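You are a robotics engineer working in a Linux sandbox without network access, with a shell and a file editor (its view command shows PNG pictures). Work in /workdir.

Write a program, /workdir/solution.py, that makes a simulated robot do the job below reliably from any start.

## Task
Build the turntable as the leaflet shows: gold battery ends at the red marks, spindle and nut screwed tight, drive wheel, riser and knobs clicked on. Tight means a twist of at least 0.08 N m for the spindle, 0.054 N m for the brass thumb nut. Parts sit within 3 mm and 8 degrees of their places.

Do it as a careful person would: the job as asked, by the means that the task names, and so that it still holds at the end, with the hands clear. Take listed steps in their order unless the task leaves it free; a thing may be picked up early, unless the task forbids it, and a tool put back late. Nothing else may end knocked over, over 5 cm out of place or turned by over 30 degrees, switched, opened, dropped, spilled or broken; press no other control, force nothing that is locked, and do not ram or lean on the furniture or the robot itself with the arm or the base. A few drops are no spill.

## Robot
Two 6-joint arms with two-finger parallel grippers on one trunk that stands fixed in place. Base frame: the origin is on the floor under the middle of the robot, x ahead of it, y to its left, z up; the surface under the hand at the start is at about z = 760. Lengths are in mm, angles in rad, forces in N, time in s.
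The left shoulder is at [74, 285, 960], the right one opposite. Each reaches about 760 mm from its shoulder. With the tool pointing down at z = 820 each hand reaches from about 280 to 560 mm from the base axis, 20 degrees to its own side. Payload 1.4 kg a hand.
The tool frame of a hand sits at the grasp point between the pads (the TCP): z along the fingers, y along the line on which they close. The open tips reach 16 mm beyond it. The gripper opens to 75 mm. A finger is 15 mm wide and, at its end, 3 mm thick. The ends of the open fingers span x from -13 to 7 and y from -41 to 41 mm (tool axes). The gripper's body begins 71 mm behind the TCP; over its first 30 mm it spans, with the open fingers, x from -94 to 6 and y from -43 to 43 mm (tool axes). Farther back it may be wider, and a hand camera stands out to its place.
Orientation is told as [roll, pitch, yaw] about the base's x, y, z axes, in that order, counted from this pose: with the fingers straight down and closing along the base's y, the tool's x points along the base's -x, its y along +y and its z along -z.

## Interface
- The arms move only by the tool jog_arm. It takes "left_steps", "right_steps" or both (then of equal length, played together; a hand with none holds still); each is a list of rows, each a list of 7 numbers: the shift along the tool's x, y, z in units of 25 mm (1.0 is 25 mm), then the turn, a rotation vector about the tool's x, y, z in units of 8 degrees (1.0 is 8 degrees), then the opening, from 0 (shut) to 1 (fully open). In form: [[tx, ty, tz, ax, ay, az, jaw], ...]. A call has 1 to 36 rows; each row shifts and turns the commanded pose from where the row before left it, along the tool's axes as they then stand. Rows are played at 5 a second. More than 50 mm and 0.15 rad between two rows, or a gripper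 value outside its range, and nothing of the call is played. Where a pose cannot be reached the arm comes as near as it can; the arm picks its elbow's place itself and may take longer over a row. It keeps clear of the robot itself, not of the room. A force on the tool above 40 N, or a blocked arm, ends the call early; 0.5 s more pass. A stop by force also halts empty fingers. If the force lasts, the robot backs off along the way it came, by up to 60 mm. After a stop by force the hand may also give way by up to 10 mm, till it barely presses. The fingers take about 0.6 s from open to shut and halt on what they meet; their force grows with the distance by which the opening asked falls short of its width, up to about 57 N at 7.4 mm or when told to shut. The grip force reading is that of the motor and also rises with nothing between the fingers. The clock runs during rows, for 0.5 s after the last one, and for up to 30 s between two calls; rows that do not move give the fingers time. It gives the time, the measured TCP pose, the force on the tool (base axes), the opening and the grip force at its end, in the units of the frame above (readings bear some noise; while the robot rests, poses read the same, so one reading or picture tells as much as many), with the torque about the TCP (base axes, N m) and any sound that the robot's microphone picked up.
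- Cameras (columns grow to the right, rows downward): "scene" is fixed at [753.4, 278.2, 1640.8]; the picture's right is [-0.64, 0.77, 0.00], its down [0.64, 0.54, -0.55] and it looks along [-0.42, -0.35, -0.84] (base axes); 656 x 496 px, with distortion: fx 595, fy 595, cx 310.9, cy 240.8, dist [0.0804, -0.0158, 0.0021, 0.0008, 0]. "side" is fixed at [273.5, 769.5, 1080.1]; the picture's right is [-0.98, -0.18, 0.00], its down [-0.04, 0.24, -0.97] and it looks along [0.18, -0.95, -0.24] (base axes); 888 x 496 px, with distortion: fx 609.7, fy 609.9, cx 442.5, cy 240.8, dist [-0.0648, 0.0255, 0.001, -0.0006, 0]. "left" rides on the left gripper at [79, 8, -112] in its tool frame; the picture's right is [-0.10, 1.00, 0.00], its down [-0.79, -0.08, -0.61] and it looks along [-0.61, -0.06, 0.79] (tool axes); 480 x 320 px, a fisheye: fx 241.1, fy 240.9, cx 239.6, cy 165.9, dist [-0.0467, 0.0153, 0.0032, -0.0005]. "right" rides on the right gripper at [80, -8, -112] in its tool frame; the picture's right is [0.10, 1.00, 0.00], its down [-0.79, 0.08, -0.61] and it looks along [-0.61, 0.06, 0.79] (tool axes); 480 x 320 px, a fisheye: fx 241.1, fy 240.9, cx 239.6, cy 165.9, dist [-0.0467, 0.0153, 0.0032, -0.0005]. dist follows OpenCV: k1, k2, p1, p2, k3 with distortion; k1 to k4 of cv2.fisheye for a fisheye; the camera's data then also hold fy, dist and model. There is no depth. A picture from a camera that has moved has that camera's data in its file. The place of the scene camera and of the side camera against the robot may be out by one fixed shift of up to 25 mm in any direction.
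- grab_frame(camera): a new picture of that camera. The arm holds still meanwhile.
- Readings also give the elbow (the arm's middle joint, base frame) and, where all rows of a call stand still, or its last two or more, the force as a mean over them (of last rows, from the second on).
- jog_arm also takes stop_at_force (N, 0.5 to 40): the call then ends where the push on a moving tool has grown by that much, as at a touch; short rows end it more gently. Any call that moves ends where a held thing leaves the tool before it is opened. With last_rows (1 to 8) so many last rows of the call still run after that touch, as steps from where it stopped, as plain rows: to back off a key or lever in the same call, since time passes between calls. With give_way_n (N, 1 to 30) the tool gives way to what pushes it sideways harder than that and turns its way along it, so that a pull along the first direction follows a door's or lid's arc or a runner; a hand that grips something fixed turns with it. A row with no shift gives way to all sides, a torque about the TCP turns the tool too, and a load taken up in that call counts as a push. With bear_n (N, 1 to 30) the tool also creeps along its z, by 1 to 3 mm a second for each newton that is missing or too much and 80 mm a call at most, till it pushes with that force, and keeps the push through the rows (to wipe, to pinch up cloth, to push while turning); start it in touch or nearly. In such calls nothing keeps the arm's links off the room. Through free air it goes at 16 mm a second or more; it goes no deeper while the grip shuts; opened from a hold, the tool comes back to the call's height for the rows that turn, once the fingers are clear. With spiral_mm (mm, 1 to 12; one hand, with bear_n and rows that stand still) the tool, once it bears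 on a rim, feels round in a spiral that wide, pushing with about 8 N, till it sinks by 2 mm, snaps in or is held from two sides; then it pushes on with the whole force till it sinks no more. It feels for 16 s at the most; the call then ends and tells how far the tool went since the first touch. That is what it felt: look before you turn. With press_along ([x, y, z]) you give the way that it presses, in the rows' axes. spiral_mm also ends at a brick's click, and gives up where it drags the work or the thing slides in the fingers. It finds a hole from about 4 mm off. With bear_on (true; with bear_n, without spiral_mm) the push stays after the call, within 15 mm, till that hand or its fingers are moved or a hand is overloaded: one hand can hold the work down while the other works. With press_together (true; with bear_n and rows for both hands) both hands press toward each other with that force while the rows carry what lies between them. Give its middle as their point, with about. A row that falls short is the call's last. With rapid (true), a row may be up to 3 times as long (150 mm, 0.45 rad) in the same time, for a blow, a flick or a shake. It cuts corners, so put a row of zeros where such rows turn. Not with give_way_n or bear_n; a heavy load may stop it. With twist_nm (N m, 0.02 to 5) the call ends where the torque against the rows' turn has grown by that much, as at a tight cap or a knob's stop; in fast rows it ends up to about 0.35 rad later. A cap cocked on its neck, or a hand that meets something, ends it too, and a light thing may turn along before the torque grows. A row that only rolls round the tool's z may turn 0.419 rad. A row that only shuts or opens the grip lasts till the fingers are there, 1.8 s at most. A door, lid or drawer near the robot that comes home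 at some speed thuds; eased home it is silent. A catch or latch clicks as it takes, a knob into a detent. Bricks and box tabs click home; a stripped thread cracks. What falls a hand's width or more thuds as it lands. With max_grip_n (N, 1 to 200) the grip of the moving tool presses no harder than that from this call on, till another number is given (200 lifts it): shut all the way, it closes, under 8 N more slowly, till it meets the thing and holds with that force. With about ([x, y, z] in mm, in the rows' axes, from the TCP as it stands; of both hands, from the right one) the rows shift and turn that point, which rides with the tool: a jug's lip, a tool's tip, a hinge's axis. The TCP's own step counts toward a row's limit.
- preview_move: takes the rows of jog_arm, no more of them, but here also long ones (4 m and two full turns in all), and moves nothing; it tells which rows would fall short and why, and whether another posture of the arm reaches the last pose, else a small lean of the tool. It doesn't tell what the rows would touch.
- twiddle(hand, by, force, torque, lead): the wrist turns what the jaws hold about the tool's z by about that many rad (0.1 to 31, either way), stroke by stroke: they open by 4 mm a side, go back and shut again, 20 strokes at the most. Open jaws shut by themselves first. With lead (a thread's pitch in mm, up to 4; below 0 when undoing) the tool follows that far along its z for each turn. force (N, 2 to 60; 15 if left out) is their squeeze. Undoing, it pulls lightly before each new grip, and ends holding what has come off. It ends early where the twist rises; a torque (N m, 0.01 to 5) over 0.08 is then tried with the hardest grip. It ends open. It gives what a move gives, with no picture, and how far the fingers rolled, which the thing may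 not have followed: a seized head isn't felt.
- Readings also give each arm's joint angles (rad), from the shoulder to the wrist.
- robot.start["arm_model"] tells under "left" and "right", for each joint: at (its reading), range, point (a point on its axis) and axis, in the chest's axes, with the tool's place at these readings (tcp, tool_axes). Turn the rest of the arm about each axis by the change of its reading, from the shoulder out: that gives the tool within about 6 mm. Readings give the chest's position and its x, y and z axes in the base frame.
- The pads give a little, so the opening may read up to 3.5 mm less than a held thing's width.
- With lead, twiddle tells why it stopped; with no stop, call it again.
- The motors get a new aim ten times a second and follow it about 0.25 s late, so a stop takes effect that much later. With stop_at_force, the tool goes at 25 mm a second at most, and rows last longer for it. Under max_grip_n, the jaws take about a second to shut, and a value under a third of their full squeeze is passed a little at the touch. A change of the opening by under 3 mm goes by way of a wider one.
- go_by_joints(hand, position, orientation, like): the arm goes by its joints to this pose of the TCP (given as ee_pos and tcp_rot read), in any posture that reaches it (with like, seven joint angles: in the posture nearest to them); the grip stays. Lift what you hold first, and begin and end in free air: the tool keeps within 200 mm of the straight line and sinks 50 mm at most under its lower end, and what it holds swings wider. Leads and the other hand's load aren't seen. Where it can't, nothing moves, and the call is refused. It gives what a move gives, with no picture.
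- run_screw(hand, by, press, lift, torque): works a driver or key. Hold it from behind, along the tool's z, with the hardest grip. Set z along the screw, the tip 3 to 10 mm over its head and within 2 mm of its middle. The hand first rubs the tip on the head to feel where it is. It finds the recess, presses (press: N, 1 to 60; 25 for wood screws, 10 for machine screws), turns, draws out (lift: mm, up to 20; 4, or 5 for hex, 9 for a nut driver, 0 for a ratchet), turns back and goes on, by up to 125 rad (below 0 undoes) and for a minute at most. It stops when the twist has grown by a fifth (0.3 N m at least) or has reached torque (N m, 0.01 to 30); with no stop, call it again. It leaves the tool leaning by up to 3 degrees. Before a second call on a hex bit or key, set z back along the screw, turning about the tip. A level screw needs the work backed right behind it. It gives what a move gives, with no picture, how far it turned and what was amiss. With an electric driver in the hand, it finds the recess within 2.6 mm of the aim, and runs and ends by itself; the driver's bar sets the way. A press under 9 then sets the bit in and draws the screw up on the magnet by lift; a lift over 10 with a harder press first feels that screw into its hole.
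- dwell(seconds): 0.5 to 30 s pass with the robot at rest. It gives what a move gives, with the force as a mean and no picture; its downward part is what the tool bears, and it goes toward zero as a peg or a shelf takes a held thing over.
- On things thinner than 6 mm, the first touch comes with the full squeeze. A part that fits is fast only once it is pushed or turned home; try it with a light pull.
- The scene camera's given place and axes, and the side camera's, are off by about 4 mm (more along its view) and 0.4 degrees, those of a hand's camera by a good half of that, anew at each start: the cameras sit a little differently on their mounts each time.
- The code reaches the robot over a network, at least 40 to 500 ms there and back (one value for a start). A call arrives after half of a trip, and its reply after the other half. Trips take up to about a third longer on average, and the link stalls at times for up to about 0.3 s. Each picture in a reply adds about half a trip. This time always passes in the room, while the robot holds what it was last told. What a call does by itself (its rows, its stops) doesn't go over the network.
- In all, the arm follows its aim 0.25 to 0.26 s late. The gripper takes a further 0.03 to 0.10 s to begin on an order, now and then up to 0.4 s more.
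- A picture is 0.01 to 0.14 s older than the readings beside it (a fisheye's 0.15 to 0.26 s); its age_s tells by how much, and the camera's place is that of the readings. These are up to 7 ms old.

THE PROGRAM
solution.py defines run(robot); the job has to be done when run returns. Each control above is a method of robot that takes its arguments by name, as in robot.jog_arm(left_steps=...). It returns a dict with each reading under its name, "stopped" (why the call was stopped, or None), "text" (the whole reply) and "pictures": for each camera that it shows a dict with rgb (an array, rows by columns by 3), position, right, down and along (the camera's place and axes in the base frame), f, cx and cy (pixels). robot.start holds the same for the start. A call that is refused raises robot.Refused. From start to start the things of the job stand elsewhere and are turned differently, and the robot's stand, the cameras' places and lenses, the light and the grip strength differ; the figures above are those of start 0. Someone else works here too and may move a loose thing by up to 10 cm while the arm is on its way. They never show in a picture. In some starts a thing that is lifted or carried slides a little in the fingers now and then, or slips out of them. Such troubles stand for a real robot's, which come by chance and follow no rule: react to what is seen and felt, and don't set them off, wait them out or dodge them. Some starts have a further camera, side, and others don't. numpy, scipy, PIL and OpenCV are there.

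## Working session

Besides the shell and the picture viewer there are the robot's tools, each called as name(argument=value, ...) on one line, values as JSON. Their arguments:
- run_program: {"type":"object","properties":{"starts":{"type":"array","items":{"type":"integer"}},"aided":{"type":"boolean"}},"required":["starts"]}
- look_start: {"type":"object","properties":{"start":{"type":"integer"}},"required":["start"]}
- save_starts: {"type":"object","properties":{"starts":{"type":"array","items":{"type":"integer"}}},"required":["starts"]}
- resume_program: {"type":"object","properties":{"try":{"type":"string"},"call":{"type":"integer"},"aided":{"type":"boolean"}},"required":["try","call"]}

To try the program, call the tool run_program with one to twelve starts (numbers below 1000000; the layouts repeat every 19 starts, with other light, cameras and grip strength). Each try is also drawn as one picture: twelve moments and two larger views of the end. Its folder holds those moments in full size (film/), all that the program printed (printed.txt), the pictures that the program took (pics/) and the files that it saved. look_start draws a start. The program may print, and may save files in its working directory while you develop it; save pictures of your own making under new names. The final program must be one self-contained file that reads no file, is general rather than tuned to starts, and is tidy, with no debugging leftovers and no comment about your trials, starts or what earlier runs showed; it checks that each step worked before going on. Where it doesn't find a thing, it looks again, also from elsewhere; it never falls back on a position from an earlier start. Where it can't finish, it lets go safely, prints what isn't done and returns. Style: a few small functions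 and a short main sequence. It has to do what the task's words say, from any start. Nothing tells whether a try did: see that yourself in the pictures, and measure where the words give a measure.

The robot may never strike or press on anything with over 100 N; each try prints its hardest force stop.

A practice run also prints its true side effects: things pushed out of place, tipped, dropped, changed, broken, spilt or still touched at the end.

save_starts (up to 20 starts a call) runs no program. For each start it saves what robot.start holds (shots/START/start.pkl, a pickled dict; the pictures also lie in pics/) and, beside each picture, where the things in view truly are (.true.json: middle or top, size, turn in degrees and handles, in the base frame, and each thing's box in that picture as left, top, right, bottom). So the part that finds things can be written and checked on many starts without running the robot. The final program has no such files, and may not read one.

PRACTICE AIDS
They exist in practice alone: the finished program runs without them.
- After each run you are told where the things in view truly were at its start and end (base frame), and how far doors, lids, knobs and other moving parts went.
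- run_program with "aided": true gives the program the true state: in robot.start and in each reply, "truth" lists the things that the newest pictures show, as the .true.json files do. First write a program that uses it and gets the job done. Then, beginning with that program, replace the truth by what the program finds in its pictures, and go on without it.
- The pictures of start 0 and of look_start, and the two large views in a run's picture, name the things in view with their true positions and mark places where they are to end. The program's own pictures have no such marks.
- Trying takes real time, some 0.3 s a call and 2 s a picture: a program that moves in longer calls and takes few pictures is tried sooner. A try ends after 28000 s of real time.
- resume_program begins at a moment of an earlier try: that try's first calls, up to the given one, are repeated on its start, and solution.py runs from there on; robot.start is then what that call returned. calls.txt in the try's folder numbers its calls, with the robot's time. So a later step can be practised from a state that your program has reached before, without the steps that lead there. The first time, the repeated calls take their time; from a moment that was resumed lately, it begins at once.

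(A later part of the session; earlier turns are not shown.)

View /workdir/v/s0.png

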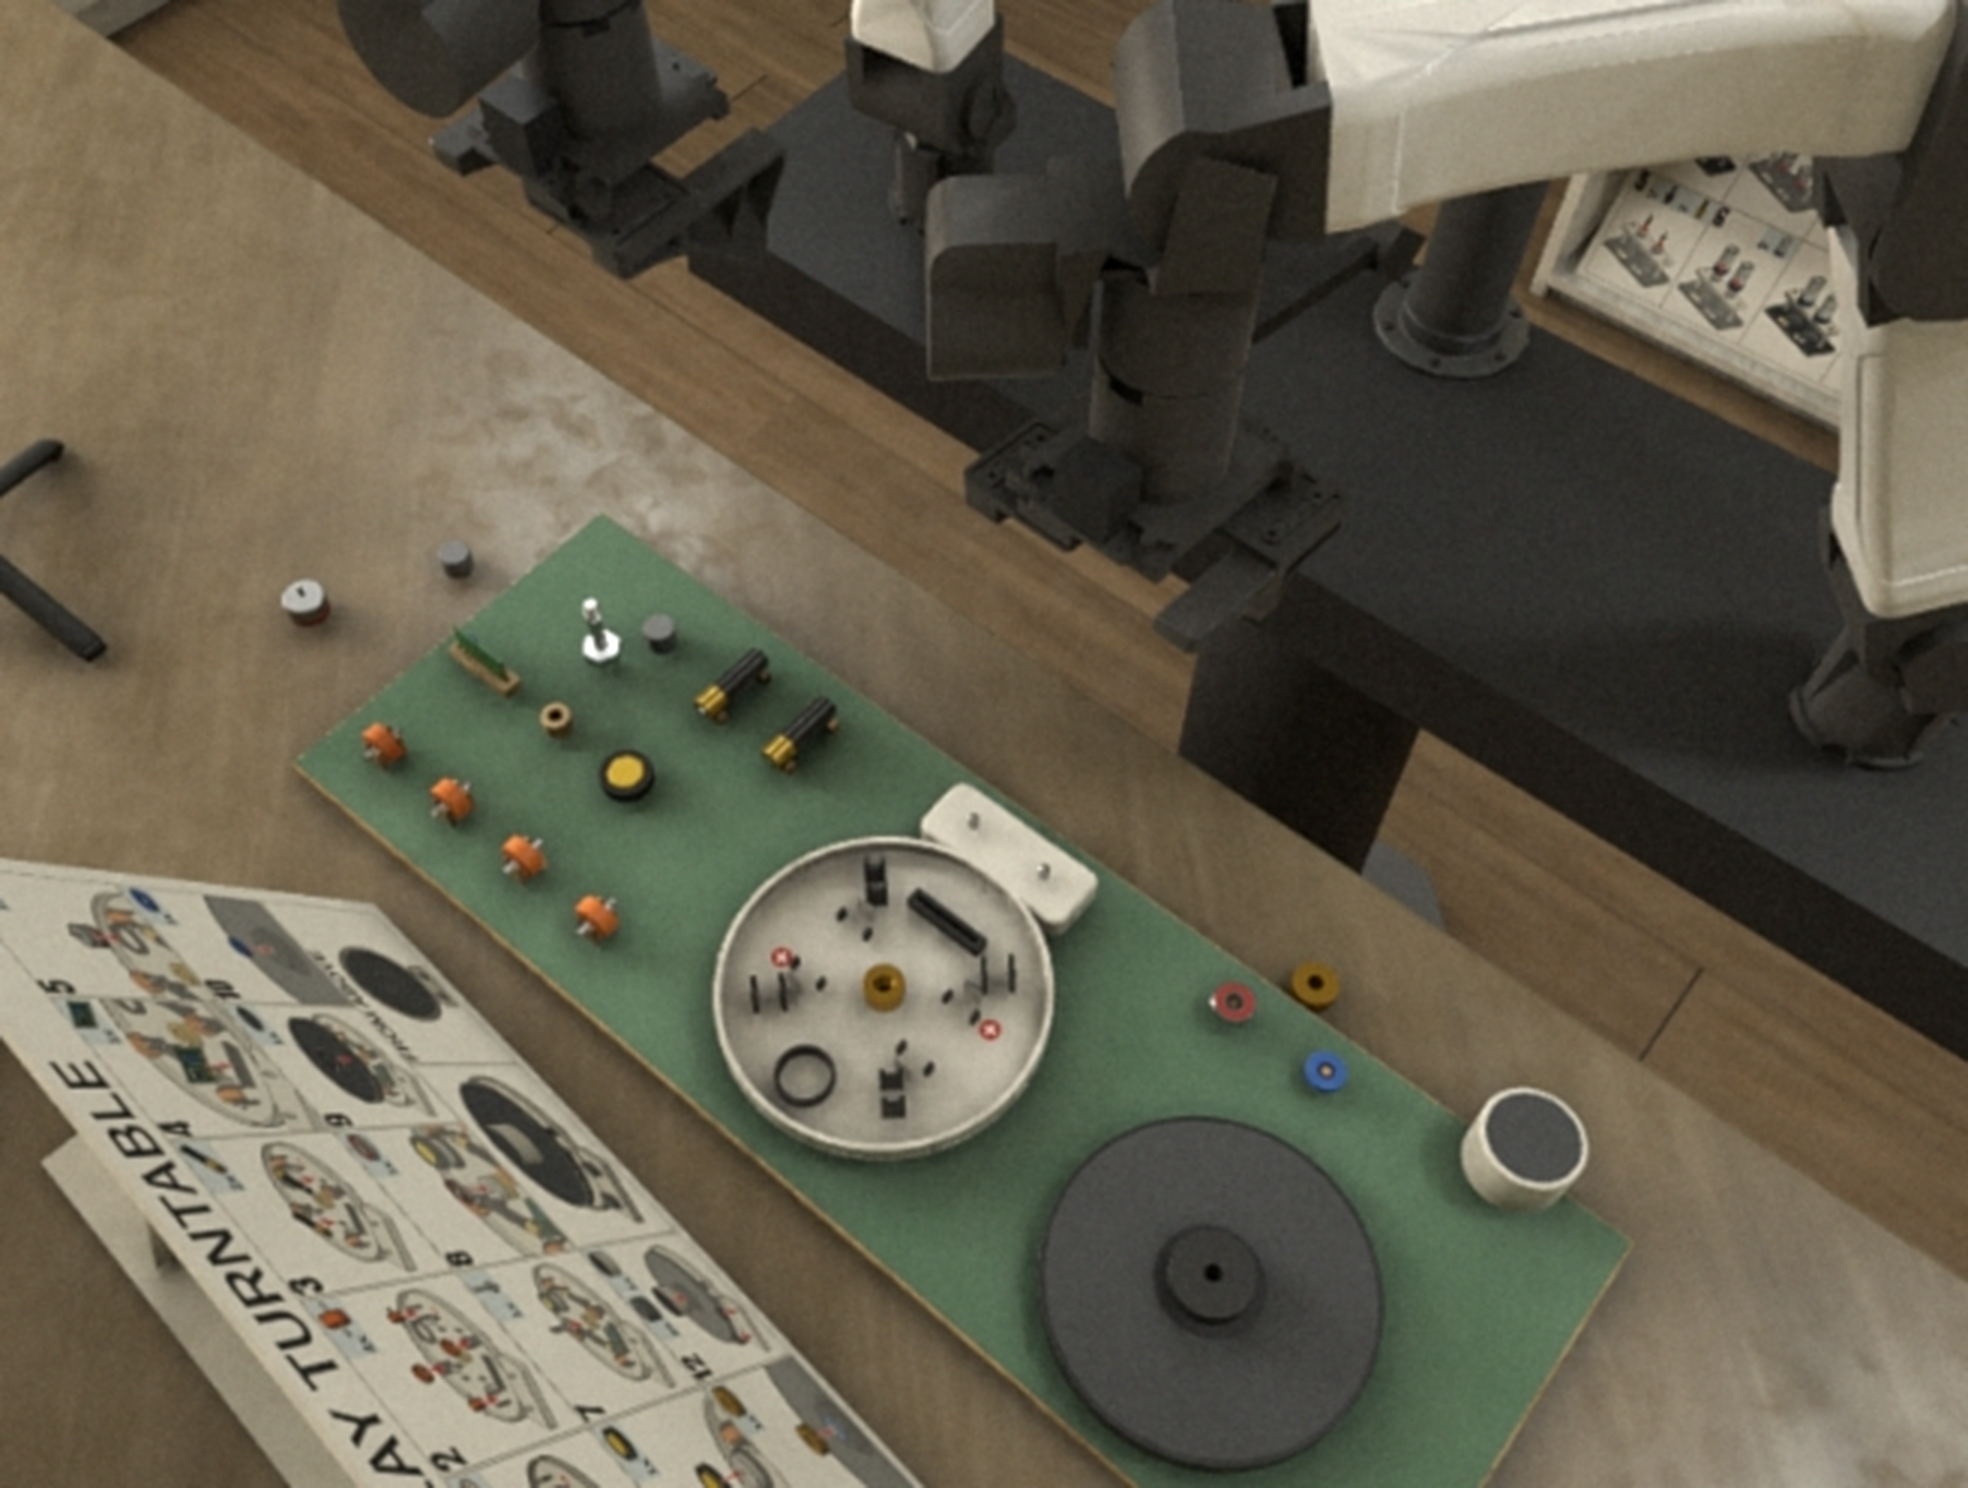

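View /workdir/v/side0.png

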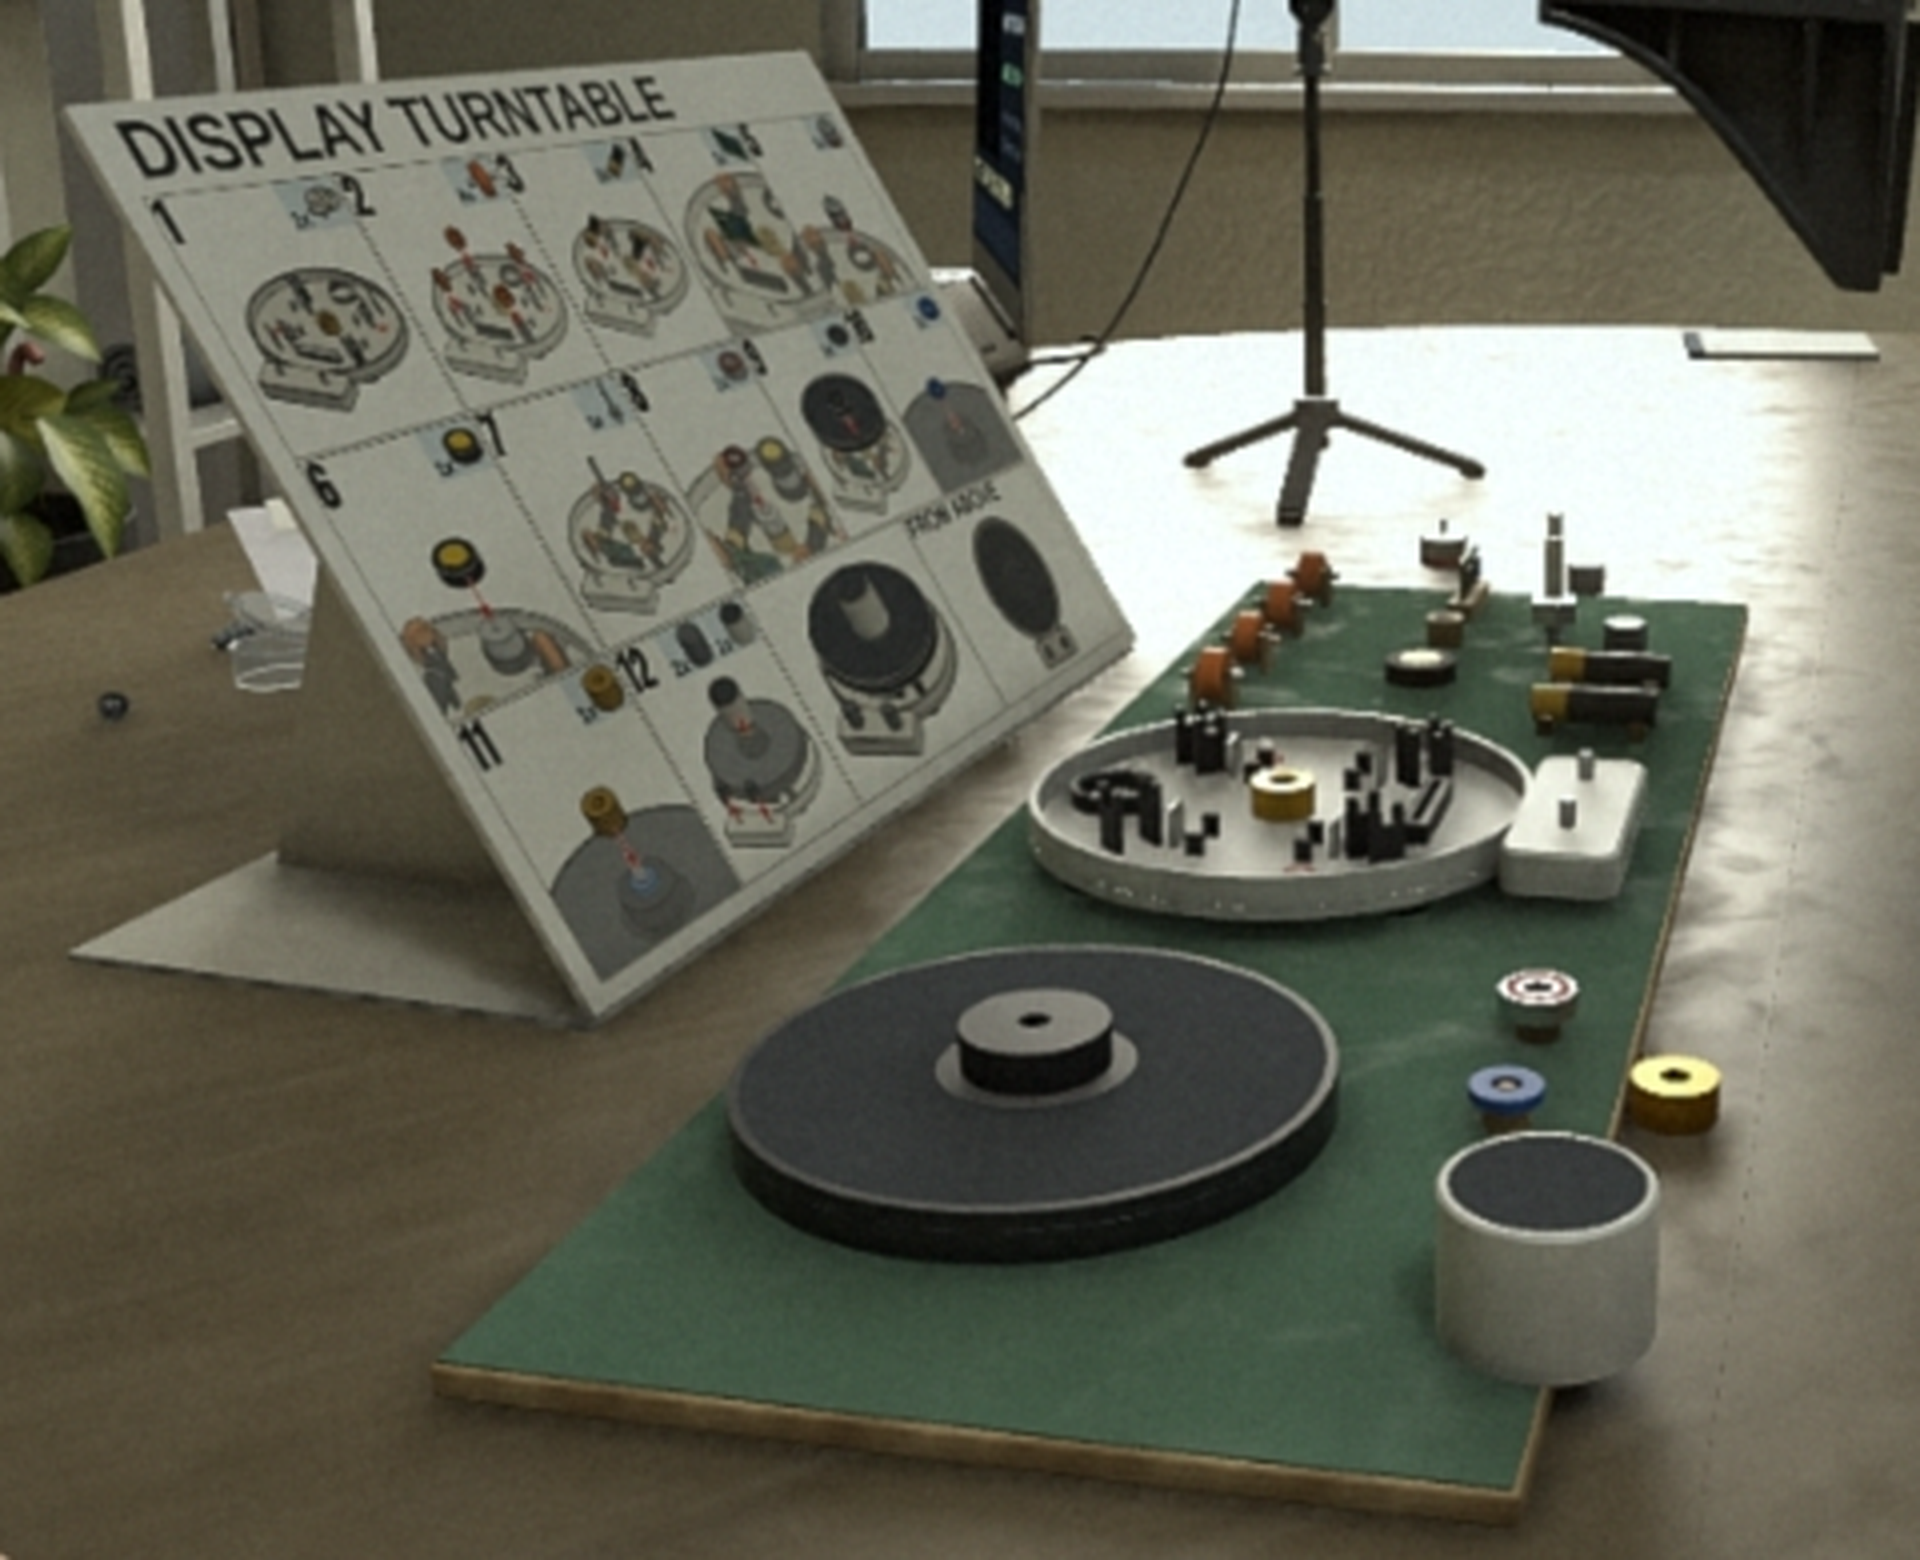

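View /workdir/v/scenes0.png

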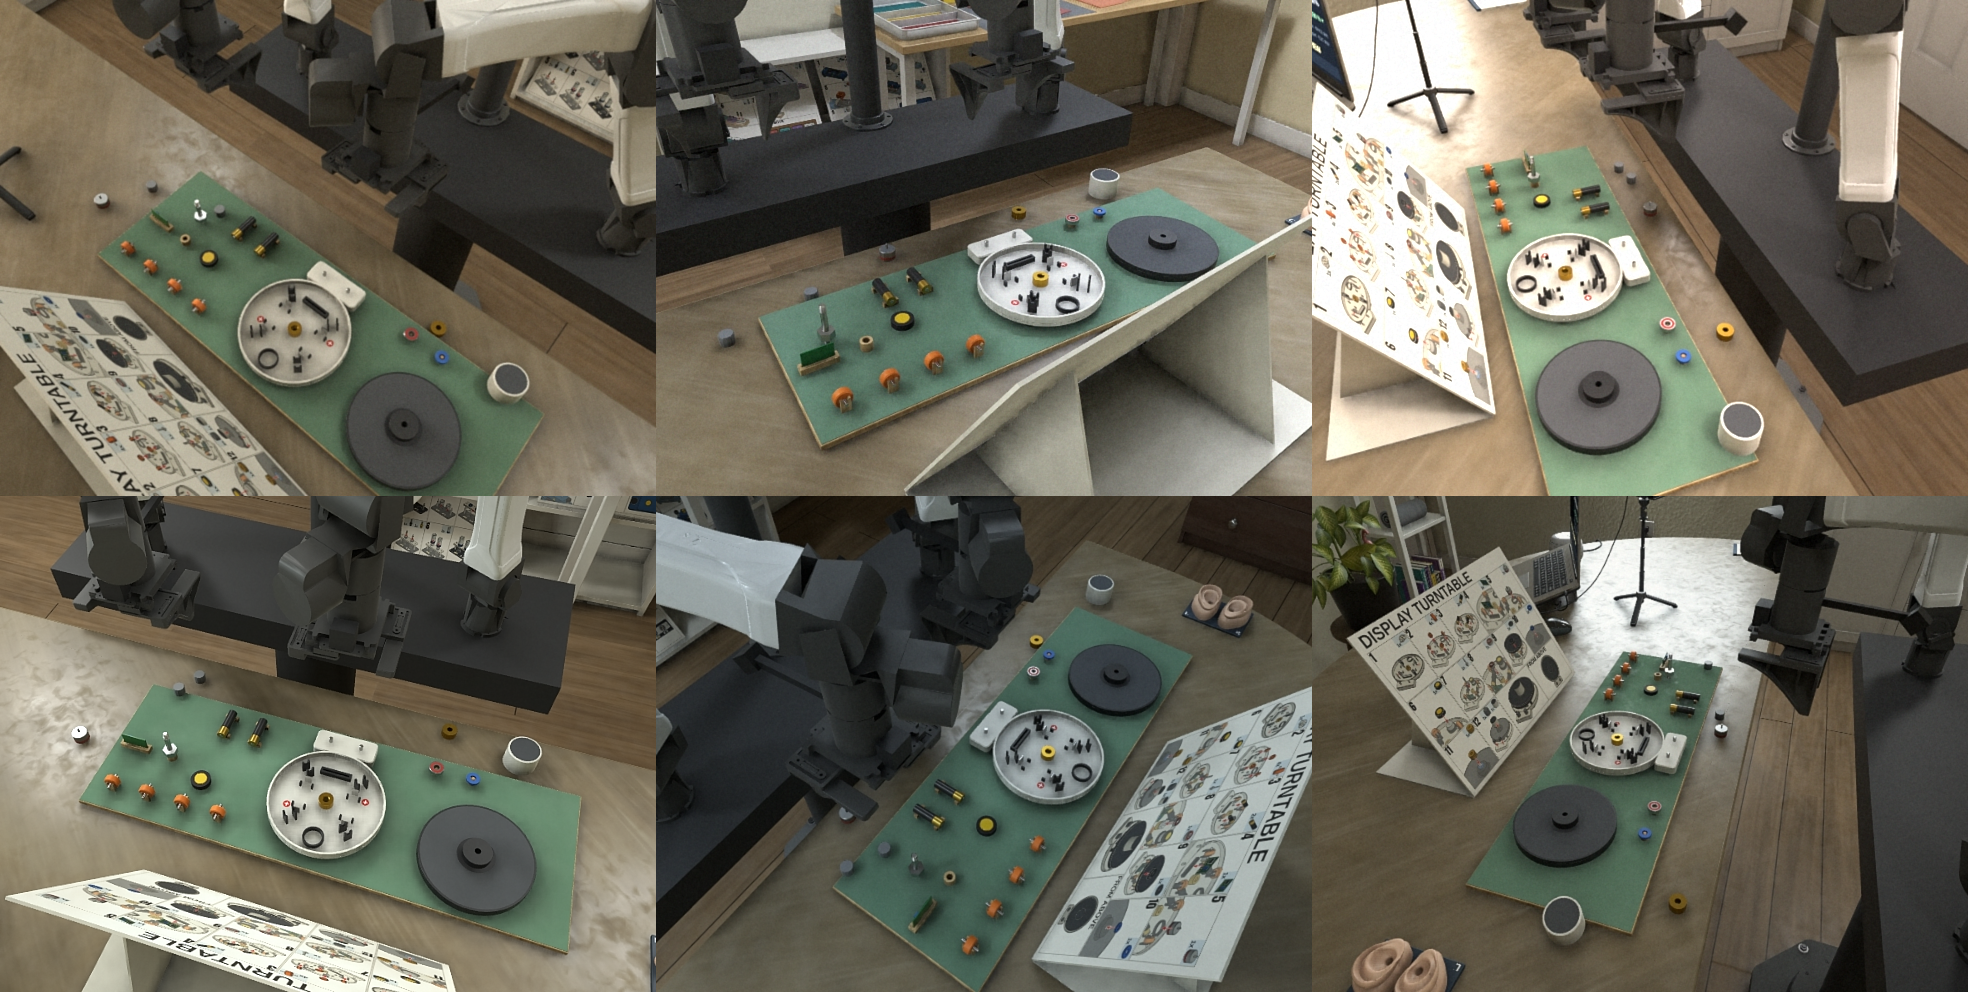

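View /workdir/v/scenes6.png

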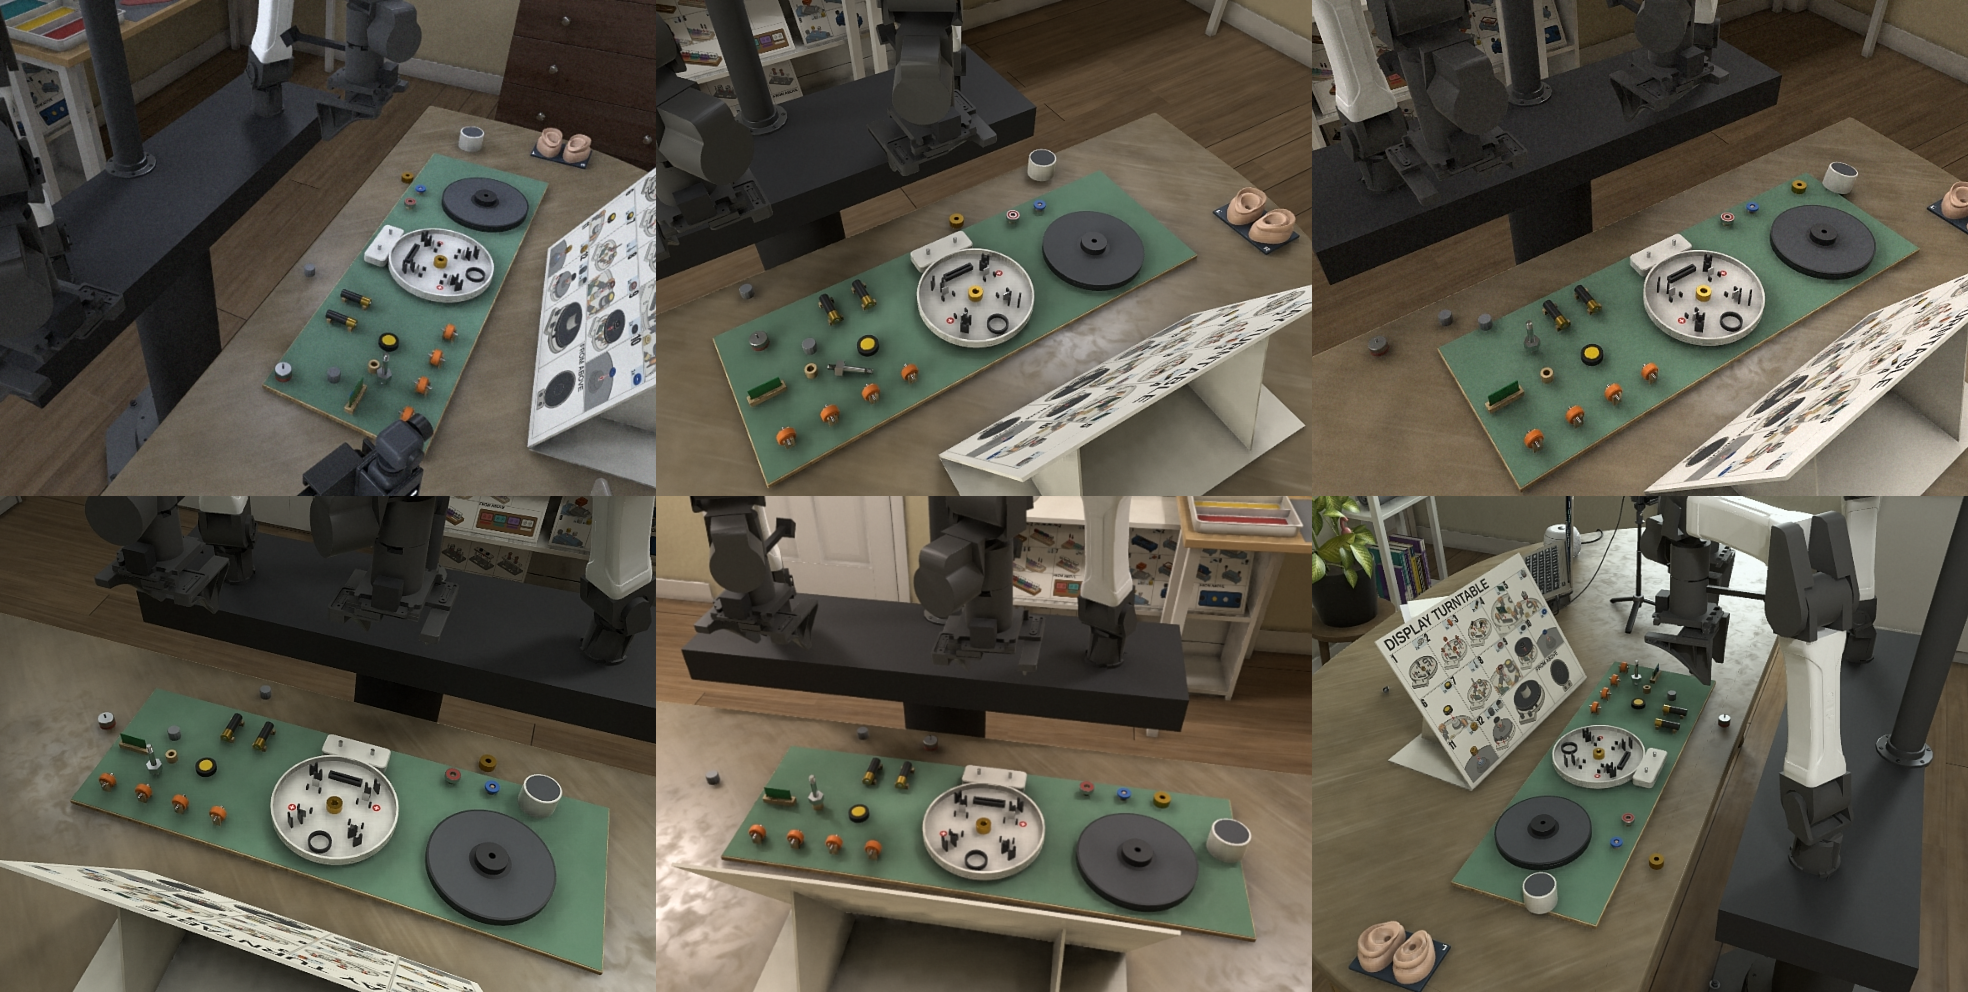

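View /workdir/v/scenes12.png

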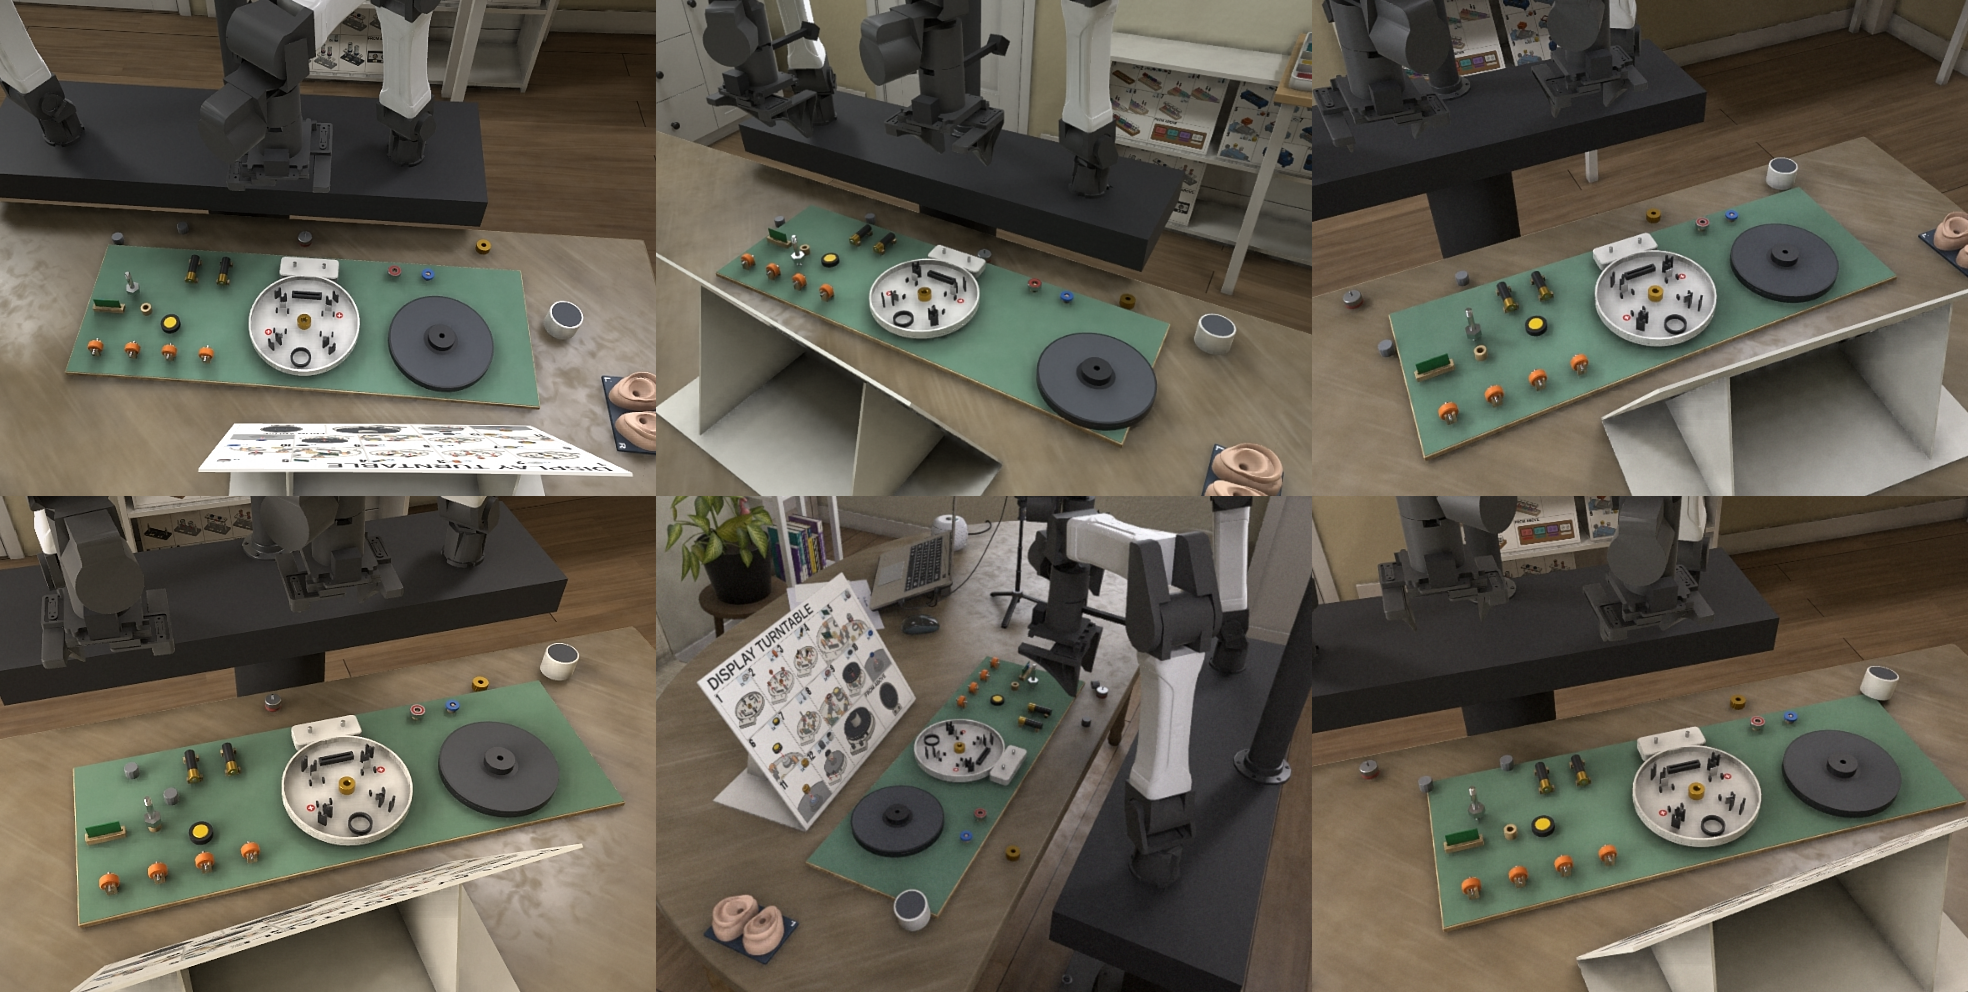

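```bash
cd /workdir && python3 -c "
import json,glob,pickle
for i in range(20):
    T={}
    for f in glob.glob(f'shots/{i}/pics/*.true.json'):
        for t in json.load(open(f))['things']:
            T[(t['name'],tuple(t['centre']))]=t
    d=pickle.load(open(f'shots/{i}/start.pkl','rb'))
    print(i,'chest',d['chest position'],d['chest axes'][0],'L',d['left_ee_pos'],'R',d['right_ee_pos'],'scene',d['pictures']['scene']['position'],d['pictures']['scene']['f'], d['pictures']['left']['f'])
    print('   '+'; '.join(f\"{k[0].split()[-1][:5]} {int(k[1][0])},{int(k[1][1])},{int(k[1][2])} y{int(t['yaw'])}\"+(f\" t{t['tilt']}\" if t['tilt'] not in (0,90) else '') for k,t in sorted(T.items())))
"
```

```text
0 chest [-0.1, -0.1, 960.1] [1.0, -0.0002, 0.0] L [273.6, 29.2, 990.4] R [295.2, -261.8, 1031.0] scene [ 753.4  278.2 1640.8] 595.0 241.1
   beari 358,140,780 y-90; batte 378,-193,779 y-90; batte 378,-141,779 y-90; nut 317,164,766 y-115; board 456,-312,784 y-90; knob 378,-250,776 y-90; riser 334,288,786 y95; wheel 458,-197,774 y-90; motor 492,-431,772 y-37; rolle 532,-310,783 y-90; rolle 532,-254,783 y-90; rolle 532,-198,783 y-90; rolle 532,-142,783 y-90; washe 358,195,779 y-90; spind 411,-262,799 y-171; platt 480,210,782 y-90
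1 chest [0.0, 0.0, 960.0] [1.0, -0.0002, 0.0] L [267.9, 61.1, 990.2] R [308.8, -295.8, 1032.7] scene [ 983.8 -403.7 1339. ] 653.0 241.1
   beari 308,190,780 y-90; batte 328,-143,779 y-90; batte 328,-91,779 y-90; nut 228,144,766 y-74; board 406,-262,784 y-90; knob 270,-225,767 y142; riser 236,315,777 y77; wheel 389,-145,774 y-56; motor 229,-94,772 y18; rolle 482,-260,783 y-90; rolle 482,-204,783 y-90; rolle 482,-148,783 y-90; rolle 482,-92,783 y-90; washe 308,245,779 y-90; spind 375,-240,799 y-87; platt 430,260,782 y-90
2 chest [0.0, 0.2, 960.2] [1.0, 0.0, 0.0] L [262.1, 74.3, 1011.0] R [285.3, -176.6, 989.0] scene [ 534.7  732.9 1443.8] 594.8 241.1
   beari 308,240,780 y-90; batte 328,-93,779 y-90; batte 328,-41,779 y-90; nut 232,267,766 y10; board 406,-212,784 y-90; knob 234,-117,767 y-170; riser 289,416,786 y-132; wheel 408,-97,774 y-90; motor 233,-21,772 y130; rolle 482,-210,783 y-90; rolle 482,-154,783 y-90; rolle 482,-98,783 y-90; rolle 482,-42,783 y-90; washe 308,295,779 y-90; spind 408,-152,801 y-90; platt 430,310,782 y-90
3 chest [-0.0, 0.1, 960.0] [1.0, -0.0002, 0.0] L [297.2, 149.1, 989.4] R [308.2, -124.3, 989.4] scene [ 868.9  273.  1586.4] 630.6 241.1
   beari 308,290,780 y-90; batte 328,-43,779 y-90; batte 328,9,779 y-90; nut 222,295,766 y-24; board 406,-162,784 y-90; knob 241,-132,767 y166; riser 242,408,777 y64; wheel 435,-41,774 y-18; motor 413,-258,772 y170; rolle 482,-160,783 y-90; rolle 482,-104,783 y-90; rolle 482,-48,783 y-90; rolle 482,8,783 y-90; washe 308,345,779 y-90; spind 408,-102,801 y-90; platt 432,369,782 y19
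4 chest [0.0, -0.0, 959.9] [1.0, 0.0, 0.0] L [261.6, 75.7, 990.1] R [285.6, -175.2, 989.0] scene [ 609.  -410.7 1538.3] 575.0 241.1
   beari 308,240,780 y-90; batte 328,-93,779 y-90; batte 328,-41,779 y-90; nut 267,322,766 y-64; board 406,-212,784 y-90; knob 308,-170,776 y77; riser 300,508,777 y126; wheel 405,-56,774 y-132; motor 223,-154,772 y86; rolle 482,-210,783 y-90; rolle 482,-154,783 y-90; rolle 482,-98,783 y-90; rolle 482,-42,783 y-90; washe 308,295,779 y-90; spind 365,-170,799 y-2; platt 430,310,782 y-90
5 chest [0.1, 0.0, 960.0] [1.0, -0.0002, 0.0] L [268.6, 56.8, 990.0] R [302.7, -253.7, 1021.9] scene [ 332.7  715.8 1389.5] 521.6 241.1
   beari 458,140,780 y-90; batte 478,-193,779 y-90; batte 478,-141,779 y-90; nut 385,288,766 y-61; board 556,-312,784 y-90; knob 405,-162,767 y70; riser 514,368,783 y-148 t13; wheel 558,-197,774 y-90; motor 394,-108,772 y-49; rolle 632,-310,783 y-90; rolle 632,-254,783 y-90; rolle 632,-198,783 y-90; rolle 632,-142,783 y-90; washe 458,195,779 y-90; spind 535,-264,799 y-108; platt 580,210,782 y-90
6 chest [0.1, 0.1, 960.2] [1.0, -0.0002, 0.0] L [312.1, 115.7, 989.7] R [252.6, -476.7, 988.6] scene [ 712.9 -739.6 1519. ] 652.4 241.1
   beari 408,240,780 y-90; batte 428,-93,779 y-90; batte 428,-41,779 y-90; nut 365,337,766 y-136; board 506,-212,784 y-90; knob 326,-6,767 y88; riser 435,527,777 y-82; wheel 508,-97,774 y-90; motor 400,-223,781 y107; rolle 582,-210,783 y-90; rolle 582,-154,783 y-90; rolle 582,-98,783 y-90; rolle 582,-42,783 y-90; washe 408,295,779 y-90; spind 529,-166,799 y95; platt 530,310,782 y-90
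7 chest [-0.1, -0.1, 959.9] [1.0, -0.0002, 0.0] L [308.5, 124.3, 989.7] R [298.6, -147.1, 988.5] scene [ 875.2 -149.8 1515. ] 605.8 241.1
   beari 308,290,780 y-90; batte 328,-43,779 y-90; batte 328,9,779 y-90; nut 258,211,766 y-19; board 406,-162,784 y-90; knob 371,-90,776 y-1; riser 224,410,777 y-71; wheel 410,-21,774 y-170; motor 327,-146,781 y89; rolle 482,-160,783 y-90; rolle 482,-104,783 y-90; rolle 482,-48,783 y-90; rolle 482,8,783 y-90; washe 308,345,779 y-90; spind 434,-57,777 y142 t99; platt 430,360,782 y-90
8 chest [0.1, -0.2, 959.8] [1.0, -0.0002, 0.0] L [271.6, 36.5, 990.2] R [288.5, -268.6, 989.0] scene [ 934.4 -457.8 1493.2] 657.6 241.1
   beari 358,140,780 y-90; batte 378,-193,779 y-90; batte 378,-141,779 y-90; nut 360,300,775 y-138; board 456,-312,784 y-90; knob 333,-279,776 y-168; riser 387,369,783 y-53 t13; wheel 462,-186,774 y-105; motor 283,-412,772 y-11; rolle 532,-310,783 y-90; rolle 532,-254,783 y-90; rolle 532,-198,783 y-90; rolle 532,-142,783 y-90; washe 358,195,779 y-90; spind 408,-246,799 y-78; platt 477,231,782 y88
9 chest [-0.1, 0.1, 959.9] [1.0, -0.0002, 0.0] L [272.6, 32.6, 990.6] R [305.3, -247.4, 988.9] scene [ 916.7  134.7 1496.6] 635.2 241.1
   beari 308,140,780 y-90; batte 328,-193,779 y-90; batte 328,-141,779 y-90; nut 255,183,766 y-132; board 406,-312,784 y-90; knob 366,-270,776 y-19; riser 308,256,786 y-96; wheel 408,-197,774 y-90; motor 372,-384,772 y111; rolle 482,-310,783 y-90; rolle 482,-254,783 y-90; rolle 482,-198,783 y-90; rolle 482,-142,783 y-90; washe 308,195,779 y-90; spind 439,-261,799 y19; platt 430,210,782 y-90
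10 chest [0.0, -0.0, 959.9] [1.0, 0.0, 0.0] L [302.5, 140.5, 990.0] R [293.4, -160.1, 989.6] scene [1029.4  250.6 1468.5] 636.9 241.1
   beari 308,290,780 y-90; batte 328,-43,779 y-90; batte 328,9,779 y-90; nut 308,400,775 y-90; board 406,-162,784 y-90; knob 227,-92,767 y47; riser 382,481,786 y-76; wheel 415,-36,774 y-32; motor 234,29,772 y20; rolle 482,-160,783 y-90; rolle 482,-104,783 y-90; rolle 482,-48,783 y-90; rolle 482,8,783 y-90; washe 308,345,779 y-90; spind 408,-102,801 y-90; platt 430,360,782 y-90
11 chest [0.1, 0.2, 960.0] [1.0, 0.0, 0.0] L [262.8, 86.8, 1024.1] R [331.7, -213.4, 988.6] scene [  82.1 1025.3 1597. ] 690.6 241.1
   beari 358,240,780 y-90; batte 378,-93,779 y-90; batte 378,-41,779 y-90; nut 288,300,766 y-139; board 456,-212,784 y-90; knob 401,-147,776 y122; riser 424,436,786 y81; wheel 458,-97,774 y-90; motor 278,-107,772 y-35; rolle 532,-210,783 y-90; rolle 532,-154,783 y-90; rolle 532,-98,783 y-90; rolle 532,-42,783 y-90; washe 358,295,779 y-90; spind 489,-172,799 y-90; platt 480,310,782 y-90
12 chest [0.0, -0.1, 960.0] [1.0, -0.0002, 0.0] L [254.4, 105.6, 1028.2] R [260.8, -462.7, 1021.9] scene [ 896.2  203.7 1699.6] 664.4 241.1
   beari 258,290,780 y-90; batte 278,-43,779 y-90; batte 278,9,779 y-90; nut 185,442,766 y69; board 356,-162,784 y-90; knob 184,-80,767 y-48; riser 327,550,777 y29; wheel 380,-59,774 y-59; motor 193,136,772 y-86; rolle 432,-160,783 y-90; rolle 432,-104,783 y-90; rolle 432,-48,783 y-90; rolle 432,8,783 y-90; washe 258,345,779 y-90; spind 327,-129,799 y-14; platt 380,360,782 y-90
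13 chest [-0.0, -0.2, 960.1] [1.0, -0.0002, 0.0] L [287.9, 173.6, 1010.7] R [307.8, -132.5, 989.1] scene [ 949.   563.7 1426.8] 607.9 241.1
   beari 258,290,780 y-90; batte 278,-43,779 y-90; batte 278,9,779 y-90; nut 210,428,766 y133; board 356,-162,784 y-90; knob 216,-68,767 y125; riser 231,560,777 y-62; wheel 358,-47,774 y-90; motor 218,178,772 y84; rolle 432,-160,783 y-90; rolle 432,-104,783 y-90; rolle 432,-48,783 y-90; rolle 432,8,783 y-90; washe 258,345,779 y-90; spind 388,-89,799 y-146; platt 392,438,782 y172
14 chest [-0.0, 0.1, 960.0] [1.0, -0.0002, 0.0] L [307.6, 127.1, 990.0] R [308.8, -128.9, 1011.9] scene [1062.8 -162.4 1478.3] 645.2 241.1
   beari 408,290,780 y-90; batte 428,-43,779 y-90; batte 428,9,779 y-90; nut 343,235,766 y-176; board 506,-162,784 y-90; knob 354,-89,767 y72; riser 346,486,777 y-40; wheel 493,-21,774 y-83; motor 331,-239,772 y78; rolle 582,-160,783 y-90; rolle 582,-104,783 y-90; rolle 582,-48,783 y-90; rolle 582,8,783 y-90; washe 408,345,779 y-90; spind 476,-102,799 y-94; platt 530,360,782 y-90
15 chest [0.1, -0.1, 959.9] [1.0, -0.0002, 0.0] L [273.9, 9.8, 991.1] R [305.8, -248.0, 988.8] scene [ 937.3 -189.1 1522.1] 690.6 241.1
   beari 308,140,780 y-90; batte 328,-193,779 y-90; batte 328,-141,779 y-90; nut 266,259,766 y-131; board 406,-312,784 y-90; knob 370,-226,776 y127; riser 259,392,777 y58; wheel 435,-197,774 y18; motor 226,-58,772 y159; rolle 482,-310,783 y-90; rolle 482,-254,783 y-90; rolle 482,-198,783 y-90; rolle 482,-142,783 y-90; washe 308,195,779 y-90; spind 408,-252,801 y-90; platt 430,210,782 y-90
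16 chest [-0.1, 0.1, 959.9] [1.0, 0.0, 0.0] L [264.1, 73.3, 989.2] R [335.6, -211.2, 988.7] scene [  11.6 1023.1 1633.4] 690.6 241.1
   beari 358,240,780 y-90; batte 378,-93,779 y-90; batte 378,-41,779 y-90; nut 278,285,766 y-127; board 456,-212,784 y-90; knob 282,-110,767 y-37; riser 363,467,783 y62 t14; wheel 472,-90,774 y-57; motor 284,-224,772 y175; rolle 532,-210,783 y-90; rolle 532,-154,783 y-90; rolle 532,-98,783 y-90; rolle 532,-42,783 y-90; washe 358,295,779 y-90; spind 425,-173,799 y-5; platt 480,310,782 y-90
17 chest [-0.0, 0.1, 960.1] [1.0, 0.0, 0.0] L [300.8, 141.1, 989.8] R [261.6, -79.6, 1021.5] scene [1002.4  -76.  1496.3] 690.6 241.1
   beari 308,340,780 y-90; batte 328,7,779 y-90; batte 328,59,779 y-90; nut 241,339,766 y-52; board 406,-112,784 y-90; knob 283,-36,776 y116; riser 277,563,782 y-49 t12; wheel 409,-10,774 y170; motor 233,-223,772 y-17; rolle 482,-110,783 y-90; rolle 482,-54,783 y-90; rolle 482,2,783 y-90; rolle 482,58,783 y-90; washe 308,395,779 y-90; spind 367,-89,799 y-177; platt 430,410,782 y-90
18 chest [-0.1, 0.1, 959.9] [1.0, 0.0, 0.0] L [267.1, 63.9, 990.1] R [330.6, -269.2, 1017.4] scene [ 945.7   -2.8 1621.2] 632.6 241.1
   beari 358,190,780 y-90; batte 378,-143,779 y-90; batte 378,-91,779 y-90; nut 292,311,766 y43; board 456,-262,784 y-90; knob 333,-193,776 y-48; riser 284,441,777 y97; wheel 475,-140,774 y60; motor 300,-14,772 y57; rolle 532,-260,783 y-90; rolle 532,-204,783 y-90; rolle 532,-148,783 y-90; rolle 532,-92,783 y-90; washe 358,245,779 y-90; spind 418,-196,799 y106; platt 432,369,782 y12
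19 chest [-0.2, -0.1, 960.1] [1.0, -0.0002, 0.0] L [271.9, 17.0, 991.3] R [298.0, -258.4, 989.1] scene [ 977.3 -478.1 1414.2] 598.9 241.1
   beari 358,140,780 y-90; batte 378,-193,779 y-90; batte 378,-141,779 y-90; nut 317,164,766 y-115; board 456,-312,784 y-90; knob 378,-250,776 y-90; riser 334,288,786 y95; wheel 458,-197,774 y-90; motor 492,-431,772 y-37; rolle 532,-310,783 y-90; rolle 532,-254,783 y-90; rolle 532,-198,783 y-90; rolle 532,-142,783 y-90; washe 358,195,779 y-90; spind 411,-262,799 y-171; platt 480,210,782 y-90
```

```bash
cd /workdir
cat > solution.py <<'EOF'
import numpy as np, time, os, pickle, sys
from scipy.spatial.transform import Rotation as Rot
R0=np.diag([-1.,1,-1])
def rot(rpy): return Rot.from_euler('xyz',rpy).as_matrix()@R0
def run(robot):
    print(os.getcwd(), os.listdir('.'), sys.version)
    print([a for a in dir(robot) if not a.startswith('_')])
    s=robot.start
    print(s.keys())
    print(s.get('truth'))
    cmd={h:[np.array(s[h+'_ee_pos']),rot(s[h+'_tcp_rot'])] for h in('left','right')}
    log=[]
    def go(h,p,rpy,jaw=1,v=30,**k):
        p0,Ra=cmd[h]; p=np.array(p,float); Rb=rot(rpy)
        rv=Rot.from_matrix(Ra.T@Rb).as_rotvec()
        n=int(max(1,np.ceil(np.linalg.norm(p-p0)/v),np.ceil(np.linalg.norm(rv)/0.12)))
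        rows=[];R=Ra
        for i in range(n):
            rows.append([*(R.T@(p-p0)/n/25),*(np.degrees(rv)/n/8),jaw]); R=R@Rot.from_rotvec(rv/n).as_matrix()
        t=time.time()
        r=robot.jog_arm(**{h+'_steps':[[float(x) for x in w] for w in rows]},**k)
        cmd[h]=[p,Rb]
        print(h,'cmd',p,rpy,'got',r[h+'_ee_pos'],r[h+'_tcp_rot'],'F',r[h+'_wrist_force'],r[h+'_wrist_torque'],'t',r['t'],r['stopped'],list(r['pictures']),'real %.2f'%(time.time()-t))
        return r
    def pic(c):
        t=time.time()
        r=robot.grab_frame(camera=c); log.append(r); print('pic',c,r['t'],'real %.2f'%(time.time()-t)); return r
    r=go('left',[330,200,960],[0,0,0]); print(r['text']); print(r.keys())
    r=pic('left'); print(r['text']); print(r.keys())
    for i in range(3): go('left',[330,200,960],[0,0,0])
    for i in range(8): go('left',[330+i+1,200,960],[0,0,0])
    for i in range(8): go('left',[338-i-1,200,960],[0,0,0])
    for i in range(8): go('left',[330,200+i+1,960],[0,0,0])
    for i in range(8): go('left',[330,208-i-1,960],[0,0,0])
    for i in range(8): go('left',[330,200,960-2*i-2],[0,0,0])
    for i in range(8): go('left',[330,200,944+2*i+2],[0,0,0])
    r=robot.preview_move(left_steps=[[-30,0,0,0,0,0,1]]); print(r)
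    go('left',[460,0,880],[0,0,0]); pic('left'); pic('scene'); pic('side')
    go('left',[460,0,840],[0,0,0]); pic('left')
    go('left',[460,0,840],[0,0,0],jaw=0.3); pic('left')
    go('left',[460,0,840],[0,0,0],jaw=0.0); pic('left'); pic('side')
    go('left',[460,0,840],[0,0,-0.8]); pic('left')
    go('left',[460,0,840],[0,0,-1.57]); pic('left'); pic('side')
    go('left',[460,0,940],[0,0,0]); pic('left')
    go('left',[520,60,940],[0,-0.5,0]); pic('left');pic('side')
    go('left',[520,-60,940],[0,-0.5,0]); pic('left')
    pickle.dump(log,open('log.pkl','wb'))
EOF
```

```text
(no output)
```

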